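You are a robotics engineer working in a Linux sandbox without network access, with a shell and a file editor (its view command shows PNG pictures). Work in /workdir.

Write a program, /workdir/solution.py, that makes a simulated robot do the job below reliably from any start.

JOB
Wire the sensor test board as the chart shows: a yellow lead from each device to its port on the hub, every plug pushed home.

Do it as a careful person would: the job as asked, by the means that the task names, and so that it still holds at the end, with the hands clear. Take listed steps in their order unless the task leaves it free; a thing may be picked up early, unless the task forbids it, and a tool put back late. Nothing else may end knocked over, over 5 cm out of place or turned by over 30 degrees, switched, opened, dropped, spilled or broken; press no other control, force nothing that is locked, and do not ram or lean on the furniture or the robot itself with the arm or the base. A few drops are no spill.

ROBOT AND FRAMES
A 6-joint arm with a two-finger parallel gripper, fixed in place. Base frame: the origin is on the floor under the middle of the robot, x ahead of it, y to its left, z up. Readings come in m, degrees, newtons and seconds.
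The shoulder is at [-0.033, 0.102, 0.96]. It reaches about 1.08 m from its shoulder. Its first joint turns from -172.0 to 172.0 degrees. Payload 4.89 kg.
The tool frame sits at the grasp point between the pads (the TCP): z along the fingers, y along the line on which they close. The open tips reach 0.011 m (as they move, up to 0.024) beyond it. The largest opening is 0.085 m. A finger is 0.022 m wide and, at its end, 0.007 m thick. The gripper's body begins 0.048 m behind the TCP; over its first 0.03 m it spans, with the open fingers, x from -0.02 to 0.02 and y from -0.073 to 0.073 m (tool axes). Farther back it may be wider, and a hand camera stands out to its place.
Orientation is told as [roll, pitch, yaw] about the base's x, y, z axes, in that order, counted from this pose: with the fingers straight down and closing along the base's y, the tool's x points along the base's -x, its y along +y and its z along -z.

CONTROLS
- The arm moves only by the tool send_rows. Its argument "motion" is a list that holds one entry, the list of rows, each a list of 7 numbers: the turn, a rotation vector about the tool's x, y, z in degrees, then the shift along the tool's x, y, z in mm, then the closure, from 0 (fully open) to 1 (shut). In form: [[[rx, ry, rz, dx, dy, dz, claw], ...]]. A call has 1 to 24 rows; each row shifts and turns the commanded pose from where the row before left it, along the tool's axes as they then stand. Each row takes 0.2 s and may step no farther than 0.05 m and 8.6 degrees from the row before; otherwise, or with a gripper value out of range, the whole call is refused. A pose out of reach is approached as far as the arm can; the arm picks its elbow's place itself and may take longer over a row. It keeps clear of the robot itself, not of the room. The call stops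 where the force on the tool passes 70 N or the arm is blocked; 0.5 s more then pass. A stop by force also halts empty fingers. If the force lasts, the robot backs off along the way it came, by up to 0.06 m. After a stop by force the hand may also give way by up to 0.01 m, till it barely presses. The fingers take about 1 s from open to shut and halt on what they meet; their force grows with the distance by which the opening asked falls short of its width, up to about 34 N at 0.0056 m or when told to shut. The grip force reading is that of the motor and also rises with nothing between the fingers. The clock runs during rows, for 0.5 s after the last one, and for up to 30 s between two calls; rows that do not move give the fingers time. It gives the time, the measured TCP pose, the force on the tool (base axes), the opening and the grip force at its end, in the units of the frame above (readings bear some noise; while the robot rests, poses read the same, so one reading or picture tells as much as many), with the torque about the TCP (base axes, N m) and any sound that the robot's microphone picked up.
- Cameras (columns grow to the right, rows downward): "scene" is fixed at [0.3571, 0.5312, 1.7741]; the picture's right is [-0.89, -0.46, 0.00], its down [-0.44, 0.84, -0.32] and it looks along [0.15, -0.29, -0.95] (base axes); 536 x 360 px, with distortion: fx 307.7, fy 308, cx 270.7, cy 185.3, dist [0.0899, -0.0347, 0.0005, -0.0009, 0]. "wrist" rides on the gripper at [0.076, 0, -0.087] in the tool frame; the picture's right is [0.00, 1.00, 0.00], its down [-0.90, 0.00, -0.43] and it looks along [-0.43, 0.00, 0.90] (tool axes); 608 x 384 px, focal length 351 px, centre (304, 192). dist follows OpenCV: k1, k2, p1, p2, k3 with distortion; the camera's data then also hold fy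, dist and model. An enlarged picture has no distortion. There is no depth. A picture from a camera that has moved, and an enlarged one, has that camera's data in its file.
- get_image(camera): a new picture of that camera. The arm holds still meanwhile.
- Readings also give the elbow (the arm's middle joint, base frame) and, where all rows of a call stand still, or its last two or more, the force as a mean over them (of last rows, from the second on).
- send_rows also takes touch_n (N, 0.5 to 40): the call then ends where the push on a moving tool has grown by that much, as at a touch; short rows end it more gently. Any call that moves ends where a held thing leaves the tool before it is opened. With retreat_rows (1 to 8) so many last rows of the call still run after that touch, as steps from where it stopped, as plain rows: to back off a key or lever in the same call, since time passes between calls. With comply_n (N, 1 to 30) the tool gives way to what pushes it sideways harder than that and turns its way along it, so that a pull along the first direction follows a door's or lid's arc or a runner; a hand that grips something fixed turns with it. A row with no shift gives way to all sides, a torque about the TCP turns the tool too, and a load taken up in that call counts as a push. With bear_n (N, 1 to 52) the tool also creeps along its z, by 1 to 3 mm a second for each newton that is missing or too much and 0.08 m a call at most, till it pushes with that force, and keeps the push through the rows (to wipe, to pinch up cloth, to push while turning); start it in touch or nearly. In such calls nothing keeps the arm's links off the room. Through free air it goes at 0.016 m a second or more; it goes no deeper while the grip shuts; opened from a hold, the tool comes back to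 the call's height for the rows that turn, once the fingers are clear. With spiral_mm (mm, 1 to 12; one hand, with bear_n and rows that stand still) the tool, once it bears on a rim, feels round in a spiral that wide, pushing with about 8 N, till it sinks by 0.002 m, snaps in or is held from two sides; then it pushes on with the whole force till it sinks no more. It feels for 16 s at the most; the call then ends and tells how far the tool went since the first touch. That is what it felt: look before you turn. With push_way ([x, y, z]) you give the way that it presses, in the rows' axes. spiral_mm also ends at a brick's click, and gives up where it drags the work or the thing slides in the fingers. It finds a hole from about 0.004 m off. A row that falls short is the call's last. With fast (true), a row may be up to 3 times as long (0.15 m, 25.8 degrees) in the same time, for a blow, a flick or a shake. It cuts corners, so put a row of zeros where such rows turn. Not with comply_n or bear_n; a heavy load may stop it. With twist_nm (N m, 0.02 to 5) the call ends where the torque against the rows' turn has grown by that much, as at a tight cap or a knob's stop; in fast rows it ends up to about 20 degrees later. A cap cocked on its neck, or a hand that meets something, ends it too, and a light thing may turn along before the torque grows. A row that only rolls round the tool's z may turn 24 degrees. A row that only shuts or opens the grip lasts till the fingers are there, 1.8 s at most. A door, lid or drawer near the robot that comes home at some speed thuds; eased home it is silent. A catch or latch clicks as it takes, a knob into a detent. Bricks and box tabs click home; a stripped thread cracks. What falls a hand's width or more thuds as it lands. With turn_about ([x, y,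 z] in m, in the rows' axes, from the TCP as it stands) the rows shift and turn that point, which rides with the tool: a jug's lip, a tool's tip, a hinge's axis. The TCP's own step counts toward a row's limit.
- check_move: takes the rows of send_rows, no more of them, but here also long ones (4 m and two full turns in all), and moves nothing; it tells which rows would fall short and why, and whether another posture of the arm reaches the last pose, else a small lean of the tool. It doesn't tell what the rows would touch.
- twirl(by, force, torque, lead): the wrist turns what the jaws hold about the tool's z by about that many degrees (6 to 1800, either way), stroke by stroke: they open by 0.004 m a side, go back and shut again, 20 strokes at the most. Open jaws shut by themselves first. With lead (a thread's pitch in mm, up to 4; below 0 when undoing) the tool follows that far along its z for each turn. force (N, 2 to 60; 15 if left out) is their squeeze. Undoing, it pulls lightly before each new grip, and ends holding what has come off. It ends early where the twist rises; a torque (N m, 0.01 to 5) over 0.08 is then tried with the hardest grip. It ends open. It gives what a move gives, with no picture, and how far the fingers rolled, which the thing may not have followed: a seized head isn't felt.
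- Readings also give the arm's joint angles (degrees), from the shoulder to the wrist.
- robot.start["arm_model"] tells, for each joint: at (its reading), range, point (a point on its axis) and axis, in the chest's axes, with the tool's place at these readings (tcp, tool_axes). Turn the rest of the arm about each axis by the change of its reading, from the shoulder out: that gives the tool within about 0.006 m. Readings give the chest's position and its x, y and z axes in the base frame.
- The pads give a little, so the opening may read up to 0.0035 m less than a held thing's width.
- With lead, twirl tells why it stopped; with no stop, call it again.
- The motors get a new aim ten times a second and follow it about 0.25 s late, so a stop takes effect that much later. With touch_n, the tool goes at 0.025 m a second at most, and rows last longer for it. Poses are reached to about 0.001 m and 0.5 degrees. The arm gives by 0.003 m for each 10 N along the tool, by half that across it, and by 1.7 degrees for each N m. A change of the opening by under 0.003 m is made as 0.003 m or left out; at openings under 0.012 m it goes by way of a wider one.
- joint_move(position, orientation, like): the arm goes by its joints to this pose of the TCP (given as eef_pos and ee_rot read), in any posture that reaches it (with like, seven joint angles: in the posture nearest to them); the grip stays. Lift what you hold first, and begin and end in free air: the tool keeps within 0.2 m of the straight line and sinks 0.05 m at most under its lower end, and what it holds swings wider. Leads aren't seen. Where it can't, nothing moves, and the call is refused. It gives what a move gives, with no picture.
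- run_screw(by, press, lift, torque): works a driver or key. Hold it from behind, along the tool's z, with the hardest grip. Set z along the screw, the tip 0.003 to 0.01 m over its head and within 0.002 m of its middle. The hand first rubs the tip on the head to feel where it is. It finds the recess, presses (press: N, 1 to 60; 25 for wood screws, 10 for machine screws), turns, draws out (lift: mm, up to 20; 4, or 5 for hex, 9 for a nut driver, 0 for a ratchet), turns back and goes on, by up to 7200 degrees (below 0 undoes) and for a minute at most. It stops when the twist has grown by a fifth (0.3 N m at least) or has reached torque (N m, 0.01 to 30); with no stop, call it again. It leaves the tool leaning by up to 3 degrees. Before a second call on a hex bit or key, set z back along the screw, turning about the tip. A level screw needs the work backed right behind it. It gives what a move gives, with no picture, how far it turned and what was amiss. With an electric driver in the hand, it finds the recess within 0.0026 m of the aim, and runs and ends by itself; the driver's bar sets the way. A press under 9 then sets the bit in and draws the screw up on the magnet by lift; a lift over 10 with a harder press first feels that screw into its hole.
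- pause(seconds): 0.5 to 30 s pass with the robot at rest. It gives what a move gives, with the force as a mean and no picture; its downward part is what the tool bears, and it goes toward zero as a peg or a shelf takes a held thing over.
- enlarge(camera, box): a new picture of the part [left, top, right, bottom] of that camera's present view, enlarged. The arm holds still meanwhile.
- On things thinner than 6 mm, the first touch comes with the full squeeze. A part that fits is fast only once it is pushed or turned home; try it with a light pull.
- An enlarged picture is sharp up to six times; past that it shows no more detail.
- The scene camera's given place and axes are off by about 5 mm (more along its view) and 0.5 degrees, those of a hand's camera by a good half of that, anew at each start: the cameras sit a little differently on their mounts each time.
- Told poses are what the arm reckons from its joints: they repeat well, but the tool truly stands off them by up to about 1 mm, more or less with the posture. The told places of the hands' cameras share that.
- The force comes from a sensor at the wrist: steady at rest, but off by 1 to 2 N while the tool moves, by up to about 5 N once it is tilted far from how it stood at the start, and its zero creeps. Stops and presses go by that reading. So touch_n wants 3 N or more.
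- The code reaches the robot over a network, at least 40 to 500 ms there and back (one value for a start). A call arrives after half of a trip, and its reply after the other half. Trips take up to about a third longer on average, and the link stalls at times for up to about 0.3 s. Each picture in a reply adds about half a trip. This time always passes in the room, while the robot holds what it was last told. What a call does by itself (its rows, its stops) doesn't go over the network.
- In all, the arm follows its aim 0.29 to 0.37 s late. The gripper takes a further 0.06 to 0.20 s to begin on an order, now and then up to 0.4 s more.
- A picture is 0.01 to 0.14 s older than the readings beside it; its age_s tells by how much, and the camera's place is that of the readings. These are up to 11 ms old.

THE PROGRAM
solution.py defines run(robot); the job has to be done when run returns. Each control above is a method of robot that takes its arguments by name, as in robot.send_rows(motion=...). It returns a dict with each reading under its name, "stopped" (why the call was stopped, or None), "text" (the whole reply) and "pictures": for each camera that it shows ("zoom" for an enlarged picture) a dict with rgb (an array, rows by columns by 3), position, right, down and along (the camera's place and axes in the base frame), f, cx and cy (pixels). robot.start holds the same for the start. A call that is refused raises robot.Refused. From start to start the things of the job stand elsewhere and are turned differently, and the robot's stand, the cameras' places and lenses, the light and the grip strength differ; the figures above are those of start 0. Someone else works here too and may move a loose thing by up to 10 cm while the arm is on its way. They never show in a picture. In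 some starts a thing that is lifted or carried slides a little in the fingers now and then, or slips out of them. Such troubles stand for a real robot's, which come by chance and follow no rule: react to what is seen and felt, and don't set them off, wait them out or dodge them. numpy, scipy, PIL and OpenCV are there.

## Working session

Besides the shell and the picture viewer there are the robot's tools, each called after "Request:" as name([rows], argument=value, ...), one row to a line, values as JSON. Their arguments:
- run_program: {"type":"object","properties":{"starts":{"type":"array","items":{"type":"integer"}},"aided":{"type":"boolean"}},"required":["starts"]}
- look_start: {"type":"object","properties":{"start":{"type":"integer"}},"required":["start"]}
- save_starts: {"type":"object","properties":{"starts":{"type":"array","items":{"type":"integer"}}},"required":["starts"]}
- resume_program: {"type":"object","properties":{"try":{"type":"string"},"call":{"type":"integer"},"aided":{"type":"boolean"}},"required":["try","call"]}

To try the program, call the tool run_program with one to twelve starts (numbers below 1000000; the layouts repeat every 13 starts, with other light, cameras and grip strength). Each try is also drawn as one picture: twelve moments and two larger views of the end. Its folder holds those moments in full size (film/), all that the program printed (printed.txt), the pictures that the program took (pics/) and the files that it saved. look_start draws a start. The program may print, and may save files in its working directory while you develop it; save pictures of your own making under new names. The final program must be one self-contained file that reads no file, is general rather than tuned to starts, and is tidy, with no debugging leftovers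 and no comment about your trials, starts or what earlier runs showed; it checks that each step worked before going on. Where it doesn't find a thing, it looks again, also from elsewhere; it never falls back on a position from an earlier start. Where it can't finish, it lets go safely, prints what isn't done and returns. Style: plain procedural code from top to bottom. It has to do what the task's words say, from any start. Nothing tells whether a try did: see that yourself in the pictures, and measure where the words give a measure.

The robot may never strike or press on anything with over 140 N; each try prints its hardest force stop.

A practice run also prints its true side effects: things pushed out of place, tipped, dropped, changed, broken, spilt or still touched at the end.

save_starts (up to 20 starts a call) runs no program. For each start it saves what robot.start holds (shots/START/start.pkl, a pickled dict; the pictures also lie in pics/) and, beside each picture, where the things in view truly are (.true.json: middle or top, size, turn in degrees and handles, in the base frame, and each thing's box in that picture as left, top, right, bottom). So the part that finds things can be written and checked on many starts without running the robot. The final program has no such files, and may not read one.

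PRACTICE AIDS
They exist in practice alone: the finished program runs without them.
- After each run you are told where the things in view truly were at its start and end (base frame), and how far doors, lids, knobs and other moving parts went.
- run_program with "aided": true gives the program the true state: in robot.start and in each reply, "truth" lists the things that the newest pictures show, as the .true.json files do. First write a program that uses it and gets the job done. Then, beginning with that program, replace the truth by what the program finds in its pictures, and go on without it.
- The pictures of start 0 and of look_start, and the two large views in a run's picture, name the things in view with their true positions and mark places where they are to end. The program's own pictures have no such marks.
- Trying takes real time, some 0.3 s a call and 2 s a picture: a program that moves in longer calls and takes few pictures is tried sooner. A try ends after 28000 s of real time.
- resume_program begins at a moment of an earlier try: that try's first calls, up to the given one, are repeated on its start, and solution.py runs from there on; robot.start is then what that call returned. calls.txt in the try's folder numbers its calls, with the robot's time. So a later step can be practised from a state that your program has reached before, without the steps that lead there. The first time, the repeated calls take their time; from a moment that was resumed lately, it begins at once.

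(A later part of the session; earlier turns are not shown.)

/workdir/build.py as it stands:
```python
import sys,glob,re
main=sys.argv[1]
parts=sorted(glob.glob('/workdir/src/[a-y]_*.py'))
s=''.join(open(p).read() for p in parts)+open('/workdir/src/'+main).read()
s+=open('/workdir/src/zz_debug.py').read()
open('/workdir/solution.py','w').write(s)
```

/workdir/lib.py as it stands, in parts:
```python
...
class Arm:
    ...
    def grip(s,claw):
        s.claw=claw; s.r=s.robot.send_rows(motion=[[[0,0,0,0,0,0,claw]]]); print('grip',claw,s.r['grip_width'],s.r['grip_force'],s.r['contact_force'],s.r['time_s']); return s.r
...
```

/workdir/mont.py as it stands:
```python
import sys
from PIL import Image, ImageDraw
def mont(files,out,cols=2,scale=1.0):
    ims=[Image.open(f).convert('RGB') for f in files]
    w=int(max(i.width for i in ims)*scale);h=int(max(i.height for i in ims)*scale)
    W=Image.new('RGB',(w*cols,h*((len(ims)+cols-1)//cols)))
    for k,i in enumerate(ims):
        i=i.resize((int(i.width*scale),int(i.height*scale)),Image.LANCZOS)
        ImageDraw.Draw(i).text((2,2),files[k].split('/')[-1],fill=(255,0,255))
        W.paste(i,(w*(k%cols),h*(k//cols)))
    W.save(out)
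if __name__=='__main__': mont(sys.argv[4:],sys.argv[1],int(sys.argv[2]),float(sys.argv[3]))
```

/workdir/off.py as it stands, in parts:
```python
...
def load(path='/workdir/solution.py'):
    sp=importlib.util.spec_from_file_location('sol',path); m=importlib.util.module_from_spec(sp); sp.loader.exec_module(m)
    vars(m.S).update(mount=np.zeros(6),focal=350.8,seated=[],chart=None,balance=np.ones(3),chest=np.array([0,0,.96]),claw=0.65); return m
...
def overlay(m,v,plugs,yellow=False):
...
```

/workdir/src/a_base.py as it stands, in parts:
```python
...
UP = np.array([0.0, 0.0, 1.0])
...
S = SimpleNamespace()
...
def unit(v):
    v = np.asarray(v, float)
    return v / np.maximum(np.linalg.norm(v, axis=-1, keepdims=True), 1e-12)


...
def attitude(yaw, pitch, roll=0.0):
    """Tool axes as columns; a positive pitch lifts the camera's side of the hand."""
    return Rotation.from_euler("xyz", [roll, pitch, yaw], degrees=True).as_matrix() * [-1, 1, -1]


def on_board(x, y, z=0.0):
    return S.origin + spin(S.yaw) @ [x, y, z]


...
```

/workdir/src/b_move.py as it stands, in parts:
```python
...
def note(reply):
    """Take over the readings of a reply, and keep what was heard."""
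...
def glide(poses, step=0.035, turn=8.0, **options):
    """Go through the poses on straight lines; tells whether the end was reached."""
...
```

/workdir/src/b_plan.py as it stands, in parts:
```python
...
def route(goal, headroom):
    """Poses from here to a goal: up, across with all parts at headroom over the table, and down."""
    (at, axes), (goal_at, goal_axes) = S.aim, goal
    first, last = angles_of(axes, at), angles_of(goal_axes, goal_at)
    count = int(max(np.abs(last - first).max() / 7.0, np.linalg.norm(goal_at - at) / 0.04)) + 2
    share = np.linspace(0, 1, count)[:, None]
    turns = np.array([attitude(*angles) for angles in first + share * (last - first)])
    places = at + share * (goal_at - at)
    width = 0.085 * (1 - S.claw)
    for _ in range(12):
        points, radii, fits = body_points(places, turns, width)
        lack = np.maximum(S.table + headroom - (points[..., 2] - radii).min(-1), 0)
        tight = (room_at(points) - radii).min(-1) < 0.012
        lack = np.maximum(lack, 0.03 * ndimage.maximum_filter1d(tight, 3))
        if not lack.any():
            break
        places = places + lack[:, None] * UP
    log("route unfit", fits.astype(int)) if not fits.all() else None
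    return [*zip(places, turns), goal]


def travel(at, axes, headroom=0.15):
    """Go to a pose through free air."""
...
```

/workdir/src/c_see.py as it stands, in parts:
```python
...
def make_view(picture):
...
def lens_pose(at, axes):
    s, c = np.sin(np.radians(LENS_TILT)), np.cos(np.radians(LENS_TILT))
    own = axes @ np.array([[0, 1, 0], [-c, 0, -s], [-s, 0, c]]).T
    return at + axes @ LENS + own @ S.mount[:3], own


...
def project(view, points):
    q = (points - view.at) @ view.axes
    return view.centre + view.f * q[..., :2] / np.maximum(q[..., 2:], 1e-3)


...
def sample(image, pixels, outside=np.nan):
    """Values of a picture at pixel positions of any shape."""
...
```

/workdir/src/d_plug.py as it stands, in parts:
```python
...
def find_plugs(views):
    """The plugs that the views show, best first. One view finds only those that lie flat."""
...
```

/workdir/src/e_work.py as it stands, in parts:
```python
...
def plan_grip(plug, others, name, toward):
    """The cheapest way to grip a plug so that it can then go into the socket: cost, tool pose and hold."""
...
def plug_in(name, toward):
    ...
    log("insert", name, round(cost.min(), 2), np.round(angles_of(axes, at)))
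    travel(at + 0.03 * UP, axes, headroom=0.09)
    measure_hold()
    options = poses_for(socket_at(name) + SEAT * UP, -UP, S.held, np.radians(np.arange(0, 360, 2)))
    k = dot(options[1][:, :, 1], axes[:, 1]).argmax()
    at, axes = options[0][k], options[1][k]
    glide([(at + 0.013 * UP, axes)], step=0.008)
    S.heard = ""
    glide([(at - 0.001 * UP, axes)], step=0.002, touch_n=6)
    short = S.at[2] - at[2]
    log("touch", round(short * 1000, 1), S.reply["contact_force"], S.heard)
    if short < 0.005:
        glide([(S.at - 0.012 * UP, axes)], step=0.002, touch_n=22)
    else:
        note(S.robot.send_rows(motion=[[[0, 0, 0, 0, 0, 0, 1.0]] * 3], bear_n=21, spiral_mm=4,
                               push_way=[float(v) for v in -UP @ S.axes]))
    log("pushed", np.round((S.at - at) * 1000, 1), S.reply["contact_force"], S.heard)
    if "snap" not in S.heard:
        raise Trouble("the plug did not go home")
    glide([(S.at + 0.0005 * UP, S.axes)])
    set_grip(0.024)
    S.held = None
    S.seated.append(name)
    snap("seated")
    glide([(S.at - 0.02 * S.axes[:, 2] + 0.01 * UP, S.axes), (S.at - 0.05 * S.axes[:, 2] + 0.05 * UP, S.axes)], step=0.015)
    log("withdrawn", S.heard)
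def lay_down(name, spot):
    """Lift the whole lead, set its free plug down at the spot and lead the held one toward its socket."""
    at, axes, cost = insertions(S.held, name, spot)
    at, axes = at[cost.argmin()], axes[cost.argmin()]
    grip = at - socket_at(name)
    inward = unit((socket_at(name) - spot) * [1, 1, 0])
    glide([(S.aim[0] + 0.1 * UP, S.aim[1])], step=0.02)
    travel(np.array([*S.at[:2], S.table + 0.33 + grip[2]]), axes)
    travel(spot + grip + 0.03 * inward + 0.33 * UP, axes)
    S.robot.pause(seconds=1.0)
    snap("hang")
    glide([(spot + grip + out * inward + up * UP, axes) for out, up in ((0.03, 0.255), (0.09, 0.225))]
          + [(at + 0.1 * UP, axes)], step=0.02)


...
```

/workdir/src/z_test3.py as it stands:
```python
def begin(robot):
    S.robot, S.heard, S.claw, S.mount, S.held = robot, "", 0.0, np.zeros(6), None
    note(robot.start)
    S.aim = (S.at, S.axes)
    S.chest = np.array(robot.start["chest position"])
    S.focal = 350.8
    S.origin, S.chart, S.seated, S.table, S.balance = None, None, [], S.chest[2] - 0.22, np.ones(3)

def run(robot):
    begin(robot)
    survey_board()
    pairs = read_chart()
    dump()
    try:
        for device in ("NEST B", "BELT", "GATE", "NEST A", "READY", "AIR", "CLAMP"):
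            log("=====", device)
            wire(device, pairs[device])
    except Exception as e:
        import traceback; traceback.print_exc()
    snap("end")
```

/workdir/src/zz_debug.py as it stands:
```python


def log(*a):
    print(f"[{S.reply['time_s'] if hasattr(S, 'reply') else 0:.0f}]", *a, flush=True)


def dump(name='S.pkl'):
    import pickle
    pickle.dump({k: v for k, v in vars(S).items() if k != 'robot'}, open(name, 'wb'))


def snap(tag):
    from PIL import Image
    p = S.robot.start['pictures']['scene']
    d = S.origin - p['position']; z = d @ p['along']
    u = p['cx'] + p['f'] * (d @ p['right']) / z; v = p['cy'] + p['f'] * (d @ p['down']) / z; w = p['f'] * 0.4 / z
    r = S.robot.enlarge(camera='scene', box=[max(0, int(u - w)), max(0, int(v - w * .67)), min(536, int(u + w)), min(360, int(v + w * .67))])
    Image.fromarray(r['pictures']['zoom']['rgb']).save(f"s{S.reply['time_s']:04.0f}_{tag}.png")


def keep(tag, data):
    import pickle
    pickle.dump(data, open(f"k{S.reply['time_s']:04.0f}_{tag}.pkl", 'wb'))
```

Request:
run_program(starts=[0], aided=true)

```text
start 0: the program ran to its end; ended at 100 s after 45 calls; force stops 0; side effects: tb lead1 b is still touched; picture: runs/013_start0/film.png
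truly, at the start (base frame, m): yellow lead middle [0.498, 0.583, 0.743]; yellow plug middle [0.48, 0.483, 0.747], turned 8.0 degrees; yellow plug middle [0.52, 0.483, 0.747], turned 172.0 degrees; yellow lead middle [0.587, 0.556, 0.743]; yellow plug middle [0.556, 0.459, 0.747], turned 0.0 degrees; yellow plug middle [0.596, 0.454, 0.747], turned 165.0 degrees; yellow lead middle [0.689, 0.566, 0.743]; yellow plug middle [0.644, 0.475, 0.747], turned -9.0 degrees; yellow plug middle [0.682, 0.465, 0.747], turned 156.0 degrees; yellow lead middle [0.813, 0.547, 0.743]; yellow plug middle [0.767, 0.456, 0.747], turned -9.0 degrees; yellow plug middle [0.805, 0.446, 0.747], turned 155.0 degrees; yellow lead middle [0.517, -0.128, 0.743]; yellow plug middle [0.517, -0.026, 0.747], turned -3.0 degrees; yellow plug middle [0.556, -0.033, 0.747], turned 155.0 degrees; yellow lead middle [0.604, -0.138, 0.743]
truly, at the end (base frame, m): yellow lead middle [0.498, 0.583, 0.743]; yellow plug middle [0.48, 0.483, 0.747], turned 8.0 degrees; yellow plug middle [0.52, 0.483, 0.747], turned 172.0 degrees; yellow lead middle [0.524, 0.159, 0.798]; yellow plug middle [0.584, 0.017, 0.751], turned -103.0 degrees; yellow plug middle [0.533, 0.276, 0.797], turned 105.0 degrees; yellow lead middle [0.689, 0.566, 0.743]; yellow plug middle [0.646, 0.475, 0.747], turned -4.0 degrees; yellow plug middle [0.682, 0.465, 0.747], turned 156.0 degrees; yellow lead middle [0.813, 0.547, 0.743]; yellow plug middle [0.767, 0.456, 0.747], turned -9.0 degrees; yellow plug middle [0.805, 0.446, 0.747], turned 155.0 degrees; yellow lead middle [0.517, -0.128, 0.743]; yellow plug middle [0.517, -0.026, 0.747], turned -3.0 degrees; yellow plug middle [0.556, -0.033, 0.747], turned 155.0 degrees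; yellow lead middle [0.604, -0.138, 0.743]
[31] chart 0.79 [0.864 0.239 0.862] 0 [0.12 0.1  0.09 0.13 0.07 0.09 0.09 0.03]
[31] ===== NEST B
[42] grip 1.75 slant 35 [84. 53.  0.] [ 0.04   0.23  -0.032] [-0.11 -0.99 -0.04]
[46] route unfit [1 1 1 1 1 0]
[49] recheck 0.98 (0.98, array([ 0.1, -0.1, -0. ]))
[55] closed 0.014 [0.7, 0.0, -1.0]
[58] route unfit [0 0 0 0 1 1 1 1 1 1 1 1 1 1 1 1 1 1 1 1 1 1 1 1 1 0]
[66] route unfit [0 1 1 1 1 1 1 1 1 1 1]
[76] insert 5 0.07 [-90. -35.   0.]
[78] hold [ 2.  -0.8 -5.1] 2.0 0.91
[82] stopped stopped in row 7: the force on the tool changed by as much as was aske [0.5, -0.8, 0.1]
[82] touch 7.2 [0.5, -0.8, 0.1]  
[100] pushed [ 0.4 -0.4  3.6] [2.0, 0.5, 4.6]   
Traceback (most recent call last):
  File "solution.py", line 848, in run
    wire(device, pairs[device])
    ~~~~^^^^^^^^^^^^^^^^^^^^^^^
  File "solution.py", line 823, in wire
    plug_in(port, spot)
    ~~~~~~~^^^^^^^^^^^^
  File "solution.py", line 789, in plug_in
    raise Trouble("the plug did not go home")
<run_path>.Trouble: the plug did not go home
```

```bash
cd /workdir; python3 - <<'E'
p='src/e_work.py';s=open(p).read()
a=s.index('    glide([(at - 0.001 * UP, axes)], step=0.002, touch_n=6)');b=s.index('    if "snap" not in S.heard:')
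s=s[:a]+'''    for attempt in range(3):
        glide([(at - 0.008 * UP, axes)], step=0.002, touch_n=12)
        short = S.at[2] - at[2]
        log("touch", np.round((S.at - at) * 1000, 1), S.reply["contact_force"], S.heard)
        if short < 0.0065:
            glide([(S.at - 0.012 * UP, axes)], step=0.002, touch_n=22)
        else:
            note(S.robot.send_rows(motion=[[[0, 0, 0, 0, 0, 0, 1.0]] * 3], bear_n=21, spiral_mm=4,
                                   push_way=[float(v) for v in -UP @ S.axes]))
            log(S.reply["text"])
        log("pushed", np.round((S.at - at) * 1000, 1), S.reply["contact_force"], S.heard)
        if "snap" in S.heard:
            break
        at = np.array([*S.at[:2], at[2]])
'''+s[b:]
s=s.replace('''    glide([(S.aim[0] + 0.1 * UP, S.aim[1])], step=0.02)
    travel(np.array([*S.at[:2], S.table + 0.33 + grip[2]]), axes)
    travel(spot + grip + 0.03 * inward + 0.33 * UP, axes)
''','''    travel(spot + grip + 0.03 * inward + 0.33 * UP, axes, headroom=0.32)
''')
open(p,'w').write(s)
p='src/b_plan.py';s=open(p).read()
s=s.replace('''        if not lack.any():
            break
        places = places + lack[:, None] * UP
''','''        far = np.linalg.norm(points[:, -7] - S.chest - [0.06, 0, 0], axis=1) > 0.8
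        if lack.max() < 1e-4 and not far.any():
            break
        places = places + lack[:, None] * UP - 0.015 * far[:, None] * unit((points[:, -7] - S.chest) * [1, 1, 0])
''').replace("    return [*zip(places, turns), goal]","    return [(at + min(places[0, 2] - at[2], 0.06) * UP, axes), *zip(places, turns), goal]")
open(p,'w').write(s)
E
python3 build.py z_test3.py
```

```text
(no output)
```

Request:
run_program(starts=[0], aided=true)

```text
start 0: the program ran to its end; ended at 246 s after 128 calls; force stops 0; side effects: none; picture: runs/014_start0/film.png
truly, at the start (base frame, m): yellow lead middle [0.498, 0.583, 0.743]; yellow plug middle [0.48, 0.483, 0.747], turned 8.0 degrees; yellow plug middle [0.52, 0.483, 0.747], turned 172.0 degrees; yellow lead middle [0.587, 0.556, 0.743]; yellow plug middle [0.556, 0.459, 0.747], turned 0.0 degrees; yellow plug middle [0.596, 0.454, 0.747], turned 165.0 degrees; yellow lead middle [0.689, 0.566, 0.743]; yellow plug middle [0.644, 0.475, 0.747], turned -9.0 degrees; yellow plug middle [0.682, 0.465, 0.747], turned 156.0 degrees; yellow lead middle [0.813, 0.547, 0.743]; yellow plug middle [0.767, 0.456, 0.747], turned -9.0 degrees; yellow plug middle [0.805, 0.446, 0.747], turned 155.0 degrees; yellow lead middle [0.517, -0.128, 0.743]; yellow plug middle [0.517, -0.026, 0.747], turned -3.0 degrees; yellow plug middle [0.556, -0.033, 0.747], turned 155.0 degrees; yellow lead middle [0.604, -0.138, 0.743]
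truly, at the end (base frame, m): yellow lead middle [0.498, 0.583, 0.743]; yellow plug middle [0.48, 0.483, 0.747], turned 8.0 degrees; yellow plug middle [0.52, 0.483, 0.747], turned 172.0 degrees; yellow lead middle [0.575, 0.212, 0.824]; yellow plug middle [0.533, 0.276, 0.792], turned 91.0 degrees; yellow lead middle [0.689, 0.566, 0.743]; yellow plug middle [0.644, 0.475, 0.747], turned -9.0 degrees; yellow plug middle [0.682, 0.465, 0.747], turned 156.0 degrees; yellow lead middle [0.813, 0.547, 0.743]; yellow plug middle [0.767, 0.456, 0.747], turned -9.0 degrees; yellow plug middle [0.805, 0.446, 0.747], turned 155.0 degrees; yellow lead middle [0.565, 0.193, 0.829]; yellow plug middle [0.577, 0.276, 0.792], turned -109.0 degrees; yellow lead middle [0.604, -0.138, 0.743]; yellow plug middle [0.61, -0.035, 0.747], turned -6.0 degrees; yellow plug middle [0.649, -0.045, 0.747], turned 152.0 degrees
2, 0.2, -0.6]
[115] insert NEST B 0.16 [170. -30.   0.]
[122] hold [ 5.5  0.5 -6.2] -3.3 0.88
[126] stopped stopped in row 7: the force on the tool changed by as much as was aske [0.0, -0.4, -1.8]
[126] touch [-0.5 -0.2  6.6] [0.0, -0.4, -1.8]  
[130] time_s: 129.7
eef_pos: [0.6604, 0.2521, 0.8092]
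ee_rot: [-0.3, -32.1, 169.4]
contact_force: [-0.4, -0.1, 0.6]
mean force: [-0.32, 0.94, 9.31]
ft_torque: [0.0, 0.01, -0.05]
grip_width: 0.0136
grip_force: 34.2
joint angles: [7.2, 47.9, 0.0, 69.4, 86.5, 80.4, -164.8]
elbow: [0.372, 0.047, 1.2448]
joints allow a turn about the tool's z of: [340.0, -10.0]
the tool went since the first touch: [0.0013, 0.0002, -0.004]
chest position: [0.0, 0.0001, 0.9599]
chest axes: [[1.0, 0.0, 0.0], [0.0, 1.0, 0.0], [0.0, 0.0, 1.0]]
heard: snap
stopped in row 3: it sank and bears again, or is held from two sides; the commanded pose is now the measured one
[130] pushed [ 0.9 -0.   2.5] [-0.4, -0.1, 0.6]   snap
[135] withdrawn   snap   
[135] ===== BELT
[151] grip 1.66 slant 30 [-101.   58.    0.] [-0.035 -0.222 -0.032] [ 0.2   0.98 -0.03]
[157] recheck 0.98 (0.98, array([ 0., -0.,  0.]))
[163] closed 0.014 [0.1, -1.4, 2.5]
[177] insert 1 0.11 [-110.  -30.    0.]
[179] hold [ 4.1 -0.5 -5.3] -3.8 0.89
[184] stopped stopped in row 8: the force on the tool changed by as much as was aske [0.6, -0.7, -0.5]
[184] touch [ 0.5 -0.6  6.2] [0.6, -0.7, -0.5]  
[186] pushed [ 0.5 -0.2  1.9] [-3.7, -1.5, 16.7]   snap
[192] withdrawn   snap   
[203] [(array([ 0.005, -0.187, -0.026]), array([ 0.24, -0.93, -0.29]), 0.91)]
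[203] grip 1.7 slant 30 [105.  43.   0.] [ 0.005 -0.187 -0.026] [ 0.24 -0.93 -0.29]
[209] recheck 0.93 (0.97, array([-0.3, -0.2, -0. ]))
[215] closed 0.014 [-0.4, 0.2, -0.7]
[217] insert BELT 0.17 [120. -30.   0.]
[221] hold [  8.5   0.9 -12.4] -7.1 0.89
[225] stopped stopped in row 8: the force on the tool changed by as much as was aske [-0.1, 0.1, 0.5]
[225] touch [0.2 0.2 5.4] [-0.1, 0.1, 0.5]  
[228] pushed [0.6 0.6 1.1] [-1.8, 2.4, 21.8]   snap
[233] withdrawn   snap   
[233] ===== GATE
Traceback (most recent call last):
  File "solution.py", line 852, in run
    wire(device, pairs[device])
    ~~~~^^^^^^^^^^^^^^^^^^^^^^^
  File "solution.py", line 825, in wire
    take(plug, views, [q for q in near if q is not plug], port, spot)
    ~~~~^^^^^^^^^^^^^^^^^^^^^^^^^^^^^^^^^^^^^^^^^^^^^^^^^^^^^^^^^^^^^
  File "solution.py", line 718, in take
    raise Trouble("no way to grip the plug")
<run_path>.Trouble: no way to grip the plug
```

```bash
cd /workdir; head -32 runs/014_start0/printed.txt | cut -c1-200 | grep '^\['; python3 mont.py v/m.png 4 0.95 $(ls runs/014_start0/s0*.png | grep -v grip)
```

```text
[32] chart 0.79 [0.864 0.239 0.862] 0 [0.12 0.09 0.09 0.13 0.06 0.08 0.09 0.03]
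[32] ===== NEST B
[44] grip 1.75 slant 35 [84. 53.  0.] [ 0.04   0.23  -0.031] [-0.11 -0.99 -0.04]
[51] recheck 0.97 (0.97, array([-0.2, -0.1, -0. ]))
[57] closed 0.014 [-0.2, 0.2, -0.3]
[74] insert 5 0.07 [-90. -35.   0.]
[76] hold [ 1.3 -0.7 -4. ] 6.7 0.93
[81] stopped stopped in row 9: the force on the tool changed by as much as was aske [1.2, -0.5, -0.4]
[81] touch [0.7 0.2 4.6] [1.2, -0.5, -0.4]  
[83] pushed [ 1.   0.7 -0.1] [0.4, -1.1, 18.5]   snap
[89] withdrawn   snap   
[100] [(array([ 0.024, -0.185, -0.025]), array([ 0.42, -0.86, -0.27]), 0.92)]
[100] grip 1.76 slant 30 [116.  44.   0.] [ 0.024 -0.185 -0.025] [ 0.42 -0.86 -0.27]
[107] recheck 0.93 (0.98, array([-0.2, -0.2, -0. ]))
[113] closed 0.0136 [0.2, 0.2, -0.6]
[115] insert NEST B 0.16 [170. -30.   0.]
[122] hold [ 5.5  0.5 -6.2] -3.3 0.88
[126] stopped stopped in row 7: the force on the tool changed by as much as was aske [0.0, -0.4, -1.8]
[126] touch [-0.5 -0.2  6.6] [0.0, -0.4, -1.8]  
[130] time_s: 129.7
```

View /workdir/v/m.png

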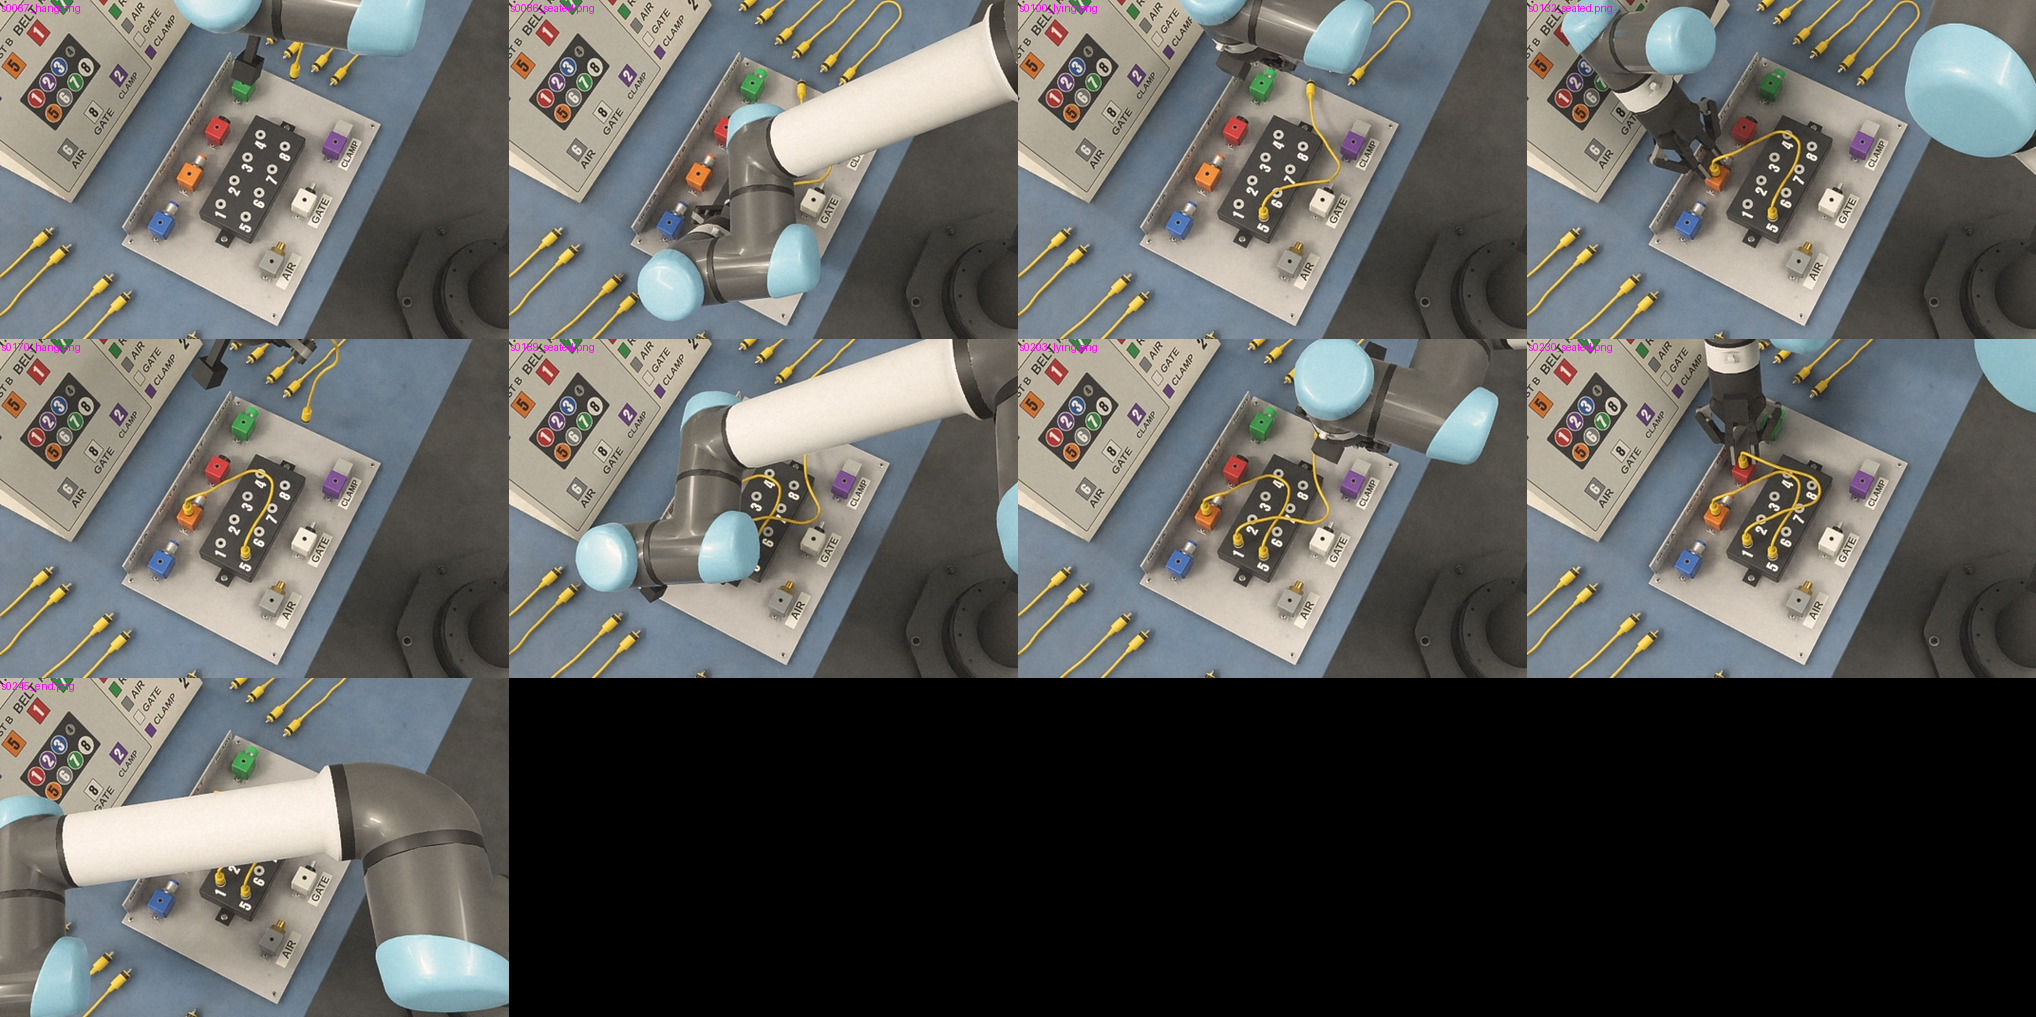

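```bash
cd /workdir; python3 - <<'E'
import json,glob
for f in glob.glob('shots/0/pics/*true.json')[:1]:
    d=json.load(open(f)); print(str(d)[:900])
E
cat > t.py <<'E'
import pickle,numpy as np,cv2,off,glob,time
m=off.load();S=m.S
vars(S).update(pickle.load(open('runs/014_start0/S.pkl','rb'))); S.seated=[5,1,'NEST B','BELT']
fs=sorted(glob.glob('runs/014_start0/pics/*zoom.png'))[-4:-1]
vs=[m.make_view(off.pic(f)) for f in fs]
spot=m.on_board(-0.005,0.16,-0.034)
for ps in (m.find_plugs(vs[:1]),m.find_plugs(vs[1:])):
  for p in ps:
    t=time.time();print(np.round(p.face,4),np.round(p.way,2),m.plan_grip(p,[q for q in ps if q is not p],8,spot)[0],time.time()-t)
  print()
ims=[]
for f in sorted(glob.glob('runs/014_start0/k*hold.pkl')):
    v,at,axes,h=pickle.load(open(f,'rb'))
    from types import SimpleNamespace as N
    face=at+axes@h[0];way=axes@h[1]
    v.rgb=255*(v.rgb/255)**0.6
    im=off.overlay(m,v,[N(face=face,way=way,middle=face-0.017*way,score=0)]); u=m.project(v,face+0.009*way); cv2.circle(im,(int(u[0]),int(u[1])),2,(0,255,0),-1); ims.append(im[:,150:460])
cv2.imwrite('v/m.png',cv2.resize(np.hstack(ims),None,fx=1.5,fy=1.5)[...,::-1])
E
python3 t.py
```

```text
{'time_s': 0.0, 'things': [{'name': 'yellow lead', 'centre': [0.498, 0.583, 0.743], 'corners': [[0.514, 0.642, 0.742], [0.483, 0.646, 0.742], [0.48, 0.504, 0.747], [0.52, 0.505, 0.747]], 'top_z': 0.747, 'box': [367, 214, 476, 249]}, {'name': 'yellow plug', 'centre': [0.48, 0.483, 0.747], 'size': [0.014, 0.014, 0.048], 'yaw': 8.0, 'tilt': 90, 'foot_top_z': [0.74, 0.754], 'box': [332, 217, 369, 228]}, {'name': 'yellow plug', 'centre': [0.52, 0.483, 0.747], 'size': [0.014, 0.014, 0.048], 'yaw': 172.0, 'tilt': 90, 'foot_top_z': [0.74, 0.754], 'box': [331, 242, 367, 253]}, {'name': 'yellow lead', 'centre': [0.587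, 0.556, 0.743], 'corners': [[0.58, 0.621, 0.742], [0.559, 0.48, 0.747], [0.598, 0.476, 0.747], [0.61, 0.613, 0.742]], 'top_z': 0.747, 'box': [342, 269, 429, 301]}, {'name': 'yellow plug', 'centre': [0.556, 0.459, 0.747], 'size': [0.014, 0.014, 0.048], 'yaw': 0.0, 'tilt': 90, 'foot_to
[0.7618 0.4419 0.747 ] [-0.26 -0.97 -0.  ] inf 0.14113998413085938

[0.7618 0.4422 0.7462] [-0.27 -0.96  0.01] inf 0.14313292503356934
```

View /workdir/v/m.png

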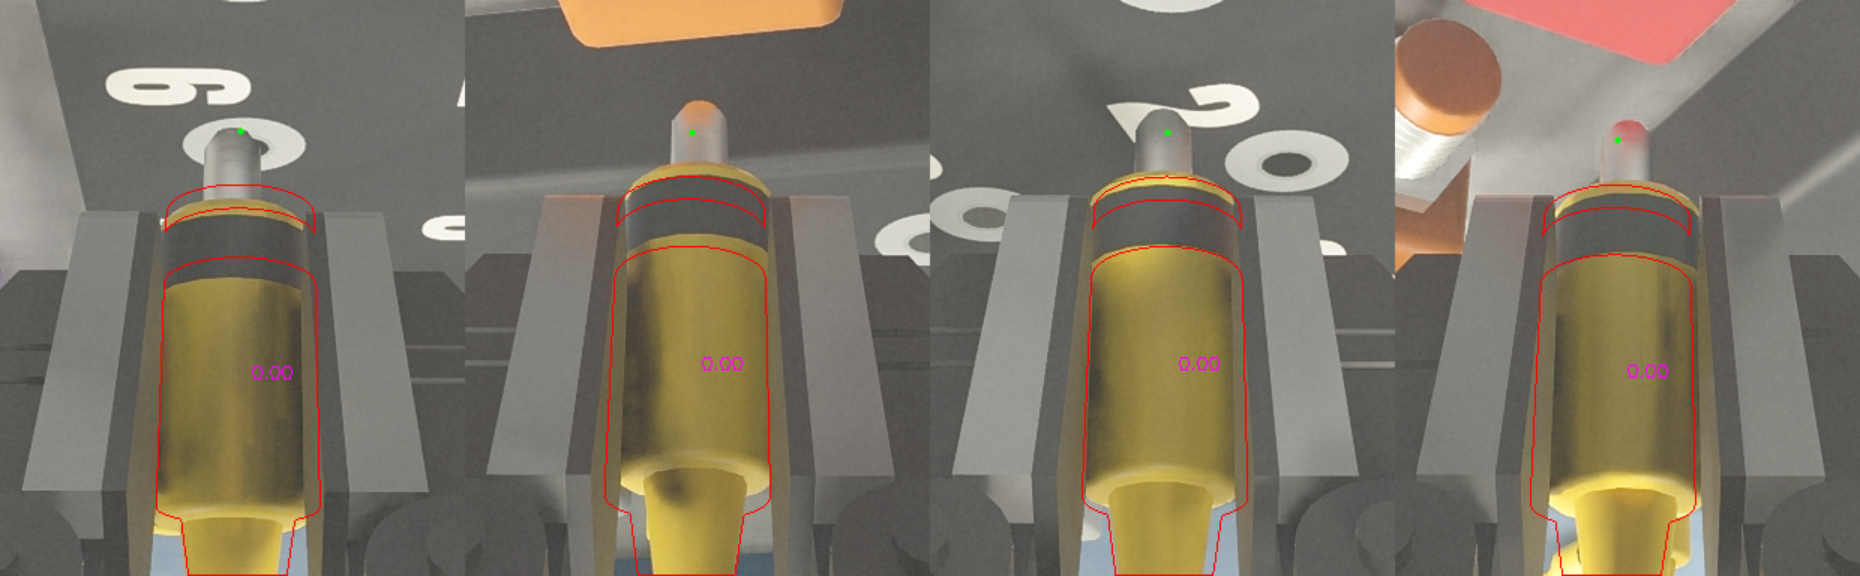

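```bash
cd /workdir; python3 - <<'E'
import json,glob,numpy as np,off
m=off.load()
for s in range(13):
    L={}
    for f in glob.glob(f'shots/{s}/pics/*true.json'):
        T=json.load(open(f))['things']
        for t in T:
            if t['name']=='yellow lead':
                c=np.array(t['corners']); L[tuple(t['centre'])]=c
    out=[]
    P=set()
    for f in glob.glob(f'shots/{s}/pics/*true.json'):
        P|={tuple(t['centre'][:2]) for t in json.load(open(f))['things'] if t['name']=='yellow plug'}
    P=sorted(P,key=lambda p:-np.hypot(p[0]-0.06,p[1]))
    print(s,len(L),len(P),[(p,round(float(np.hypot(p[0]-0.06,p[1])),3)) for p in P[:4]])
E
```

```text
0 6 10 [((0.805, 0.446), 0.868), ((0.767, 0.456), 0.841), ((0.682, 0.465), 0.777), ((0.644, 0.475), 0.753)]
1 6 10 [((0.953, 0.396), 0.977), ((0.914, 0.388), 0.938), ((0.826, 0.444), 0.885), ((0.786, 0.447), 0.853)]
2 6 10 [((0.794, 0.55), 0.917), ((0.754, 0.549), 0.885), ((0.719, 0.565), 0.868), ((0.68, 0.556), 0.833)]
3 6 10 [((0.919, 0.47), 0.979), ((0.88, 0.461), 0.941), ((0.783, 0.441), 0.847), ((0.743, 0.44), 0.812)]
4 6 10 [((0.74, 0.593), 0.902), ((0.7, 0.592), 0.872), ((0.638, 0.585), 0.822), ((0.601, 0.598), 0.806)]
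5 6 10 [((0.861, 0.512), 0.951), ((0.827, 0.491), 0.911), ((0.727, 0.499), 0.833), ((0.688, 0.498), 0.801)]
6 6 10 [((0.767, 0.47), 0.849), ((0.729, 0.48), 0.823), ((0.683, 0.518), 0.81), ((0.646, 0.513), 0.779)]
7 6 10 [((0.725, 0.587), 0.887), ((0.687, 0.601), 0.869), ((0.639, 0.546), 0.796), ((0.557, 0.596), 0.776)]
8 6 10 [((0.721, 0.401), 0.773), ((0.682, 0.411), 0.746), ((0.632, 0.415), 0.707), ((0.594, 0.427), 0.684)]
9 6 10 [((0.777, 0.568), 0.915), ((0.738, 0.559), 0.879), ((0.686, 0.515), 0.811), ((0.646, 0.51), 0.777)]
10 6 10 [((0.819, 0.555), 0.94), ((0.781, 0.536), 0.898), ((0.847, 0.424), 0.894), ((0.811, 0.405), 0.853)]
11 6 10 [((0.757, 0.481), 0.847), ((0.72, 0.493), 0.824), ((0.665, 0.474), 0.769), ((0.629, 0.491), 0.752)]
12 6 10 [((0.789, 0.558), 0.918), ((0.75, 0.564), 0.891), ((0.664, 0.552), 0.818), ((0.625, 0.548), 0.787)]
```

```bash
cd /workdir; cat > t.py <<'E'
import pickle,numpy as np,cv2,off,glob,time
from scipy.spatial.transform import Rotation as R
m=off.load();S=m.S
own=m.lens_pose(np.zeros(3),np.eye(3))[1]
for f in sorted(glob.glob('runs/01[34]_start0/k*hold.pkl')):
    v,at,axes,h=pickle.load(open(f,'rb'))
    print(np.round((v.told_at-at)@axes*1000,2),np.round(np.degrees(R.from_matrix(own.T@axes.T@v.told_axes).as_rotvec()),2),v.f,v.centre)
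E
python3 t.py; cat runs/014_start0/pics/053_zoom.json 2>/dev/null | head -c 600
```

```text
[ 75.65  -0.71 -86.54] [0.03 0.02 0.04] 935.4 [312.   45.3]
[ 75.92  -0.61 -86.24] [ 0.02 -0.04 -0.  ] 935.4 [314.7  45.3]
[ 75.55   0.65 -86.69] [0.09 0.   0.03] 935.4 [314.7  34.7]
[ 75.5   -0.47 -86.54] [0.09 0.02 0.01] 935.4 [314.7  34.7]
[ 76.64   0.85 -86.6 ] [ 0.01  0.07 -0.02] 935.4 [314.7  34.7]
```

```bash
cd /workdir; cat > t.py <<'E'
import pickle,numpy as np,off
from scipy.spatial.transform import Rotation as R
m=off.load()
for s in range(13):
    d=pickle.load(open(f'shots/{s}/start.pkl','rb')); r,p,y=d['ee_rot']; A=m.attitude(y,p,r); c=d['pictures']['wrist']
    am=d['arm_model']
    print(s,np.round((c['position']-np.array(d['eef_pos']))@A*1000,2),np.round(c['along']@A,4),c['f'],np.round((np.array(am['tcp'])+d['chest position']-d['eef_pos'])*1000,1),c['position'])
E
python3 t.py; cat start0/pics/000_wrist.json | head -c 700
```

```text
0 [ 77.    -0.57 -86.7 ] [-4.296e-01  2.000e-04  9.030e-01] 350.8 [ 0.   0.1 -0.1] [0.244  0.4201 1.1494]
1 [ 76.8  -1.2 -86.8] [-4.305e-01 -1.000e-04  9.025e-01] 350.8 [-0.1 -0.1 -0. ] [0.2751 0.4587 1.1829]
2 [ 76.1    0.75 -86.6 ] [-0.431   0.0014  0.9024] 350.8 [-0.1  0.1 -0.1] [0.4832 0.0245 1.1366]
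3 [ 76.1   -0.67 -86.9 ] [-0.4289  0.0011  0.9034] 350.8 [-0.2  0.   0.1] [0.2458 0.4023 1.1425]
4 [ 76.9  -0.6 -86.8] [-4.292e-01  2.000e-04  9.032e-01] 350.8 [-0.2  0.1  0.1] [0.3086 0.4551 1.1485]
5 [ 77.65   0.47 -86.74] [-4.320e-01 -6.000e-04  9.019e-01] 350.8 [-0.3 -0.2 -0.1] [ 0.3881 -0.0931  1.1088]
6 [ 75.3   -0.25 -87.  ] [-0.4308  0.0012  0.9025] 350.8 [ 0.1  0.1 -0.1] [0.4845 0.0281 1.1642]
7 [ 77.7   0.  -86.7] [-0.4301  0.0024  0.9028] 350.8 [-0.1  0.2 -0.1] [0.2157 0.5238 1.0856]
8 [ 75.5   0.3 -87.1] [-0.4279  0.0011  0.9038] 350.8 [ 0.1 -0.1  0.3] [0.4087 0.3192 1.0907]
9 [ 76.9   0.4 -86.7] [-0.4303  0.0017  0.9027] 350.8 [ 0.4 -0.1 -0.2] [ 0.4772 -0.1116  1.1083]
10 [ 76.5  -0.9 -87. ] [-4.300e-01 -9.000e-04  9.029e-01] 350.8 [ 0.   0.  -0.1] [0.162  0.5639 1.1802]
11 [ 76.8   0.7 -87. ] [-0.4293 -0.001   0.9031] 350.8 [ 0.2 -0.1 -0.1] [0.4905 0.1316 1.1679]
12 [ 76.2  -1.  -86.8] [-4.299e-01 -3.000e-04  9.030e-01] 350.8 [0.2 0.2 0.1] [0.481  0.0542 1.1867]
{"position": [0.244, 0.4201, 1.1494], "right": [-0.0015, 1.0, 0.0003], "down": [0.903, 0.0012, 0.4296], "along": [0.4296, 0.0009, -0.903], "f": 350.8, "cx": 304.0, "cy": 192.0, "age_s": 0.05}
```

```bash
cd /workdir; cat > t.py <<'E'
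import pickle,numpy as np,cv2,off,glob,time
m=off.load();S=m.S
ims=[]
for f in sorted(glob.glob('runs/01[34]_start0/k*hold.pkl')):
    v,at,axes,h=pickle.load(open(f,'rb'))
    at=v.told_at-axes@np.array([0.0765,0,-0.0868])
    face,way=h; n=np.array([way[2],0,-way[0]])
    s=np.arange(-0.004,0.036,0.0001)
    ph=np.radians(np.linspace(-35,35,9))
    P=face-s[:,None,None]*way+0.007*(np.cos(ph)[:,None]*n+np.sin(ph)[:,None]*[0,1,0])
    val=m.sample(v.rgb,m.project(v,at+P@axes.T)).mean(1)
    g=np.gradient(cv2.GaussianBlur(np.log(val[:,0]+8)[:,None],(0,0),2)[:,0])
    a=s[:120][g[:120].argmin()];b=s[60:160][g[60:160].argmax()];c=s[260:][np.abs(g[260:]).argmax()]
    print(f,np.round(np.array([a,b,c,b-a,c-b])*1000,1),np.round([g[:120].min(),g[60:160].max(),np.abs(g[260:]).max()],3))
E
python3 t.py
```

```text
runs/013_start0/k0078_hold.pkl [ 2.   8.1 33.1  6.1 25. ] [-0.185  0.155    nan]
runs/014_start0/k0076_hold.pkl [ 2.8  8.8 32.9  6.  24.1] [-0.183  0.154    nan]
runs/014_start0/k0122_hold.pkl [-1.   5.  33.7  6.  28.7] [-0.179  0.156    nan]
runs/014_start0/k0179_hold.pkl [-0.   6.1 33.7  6.1 27.6] [-0.215  0.18     nan]
runs/014_start0/k0221_hold.pkl [ 1.1  7.1 33.9  6.  26.8] [-0.156  0.121    nan]
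```

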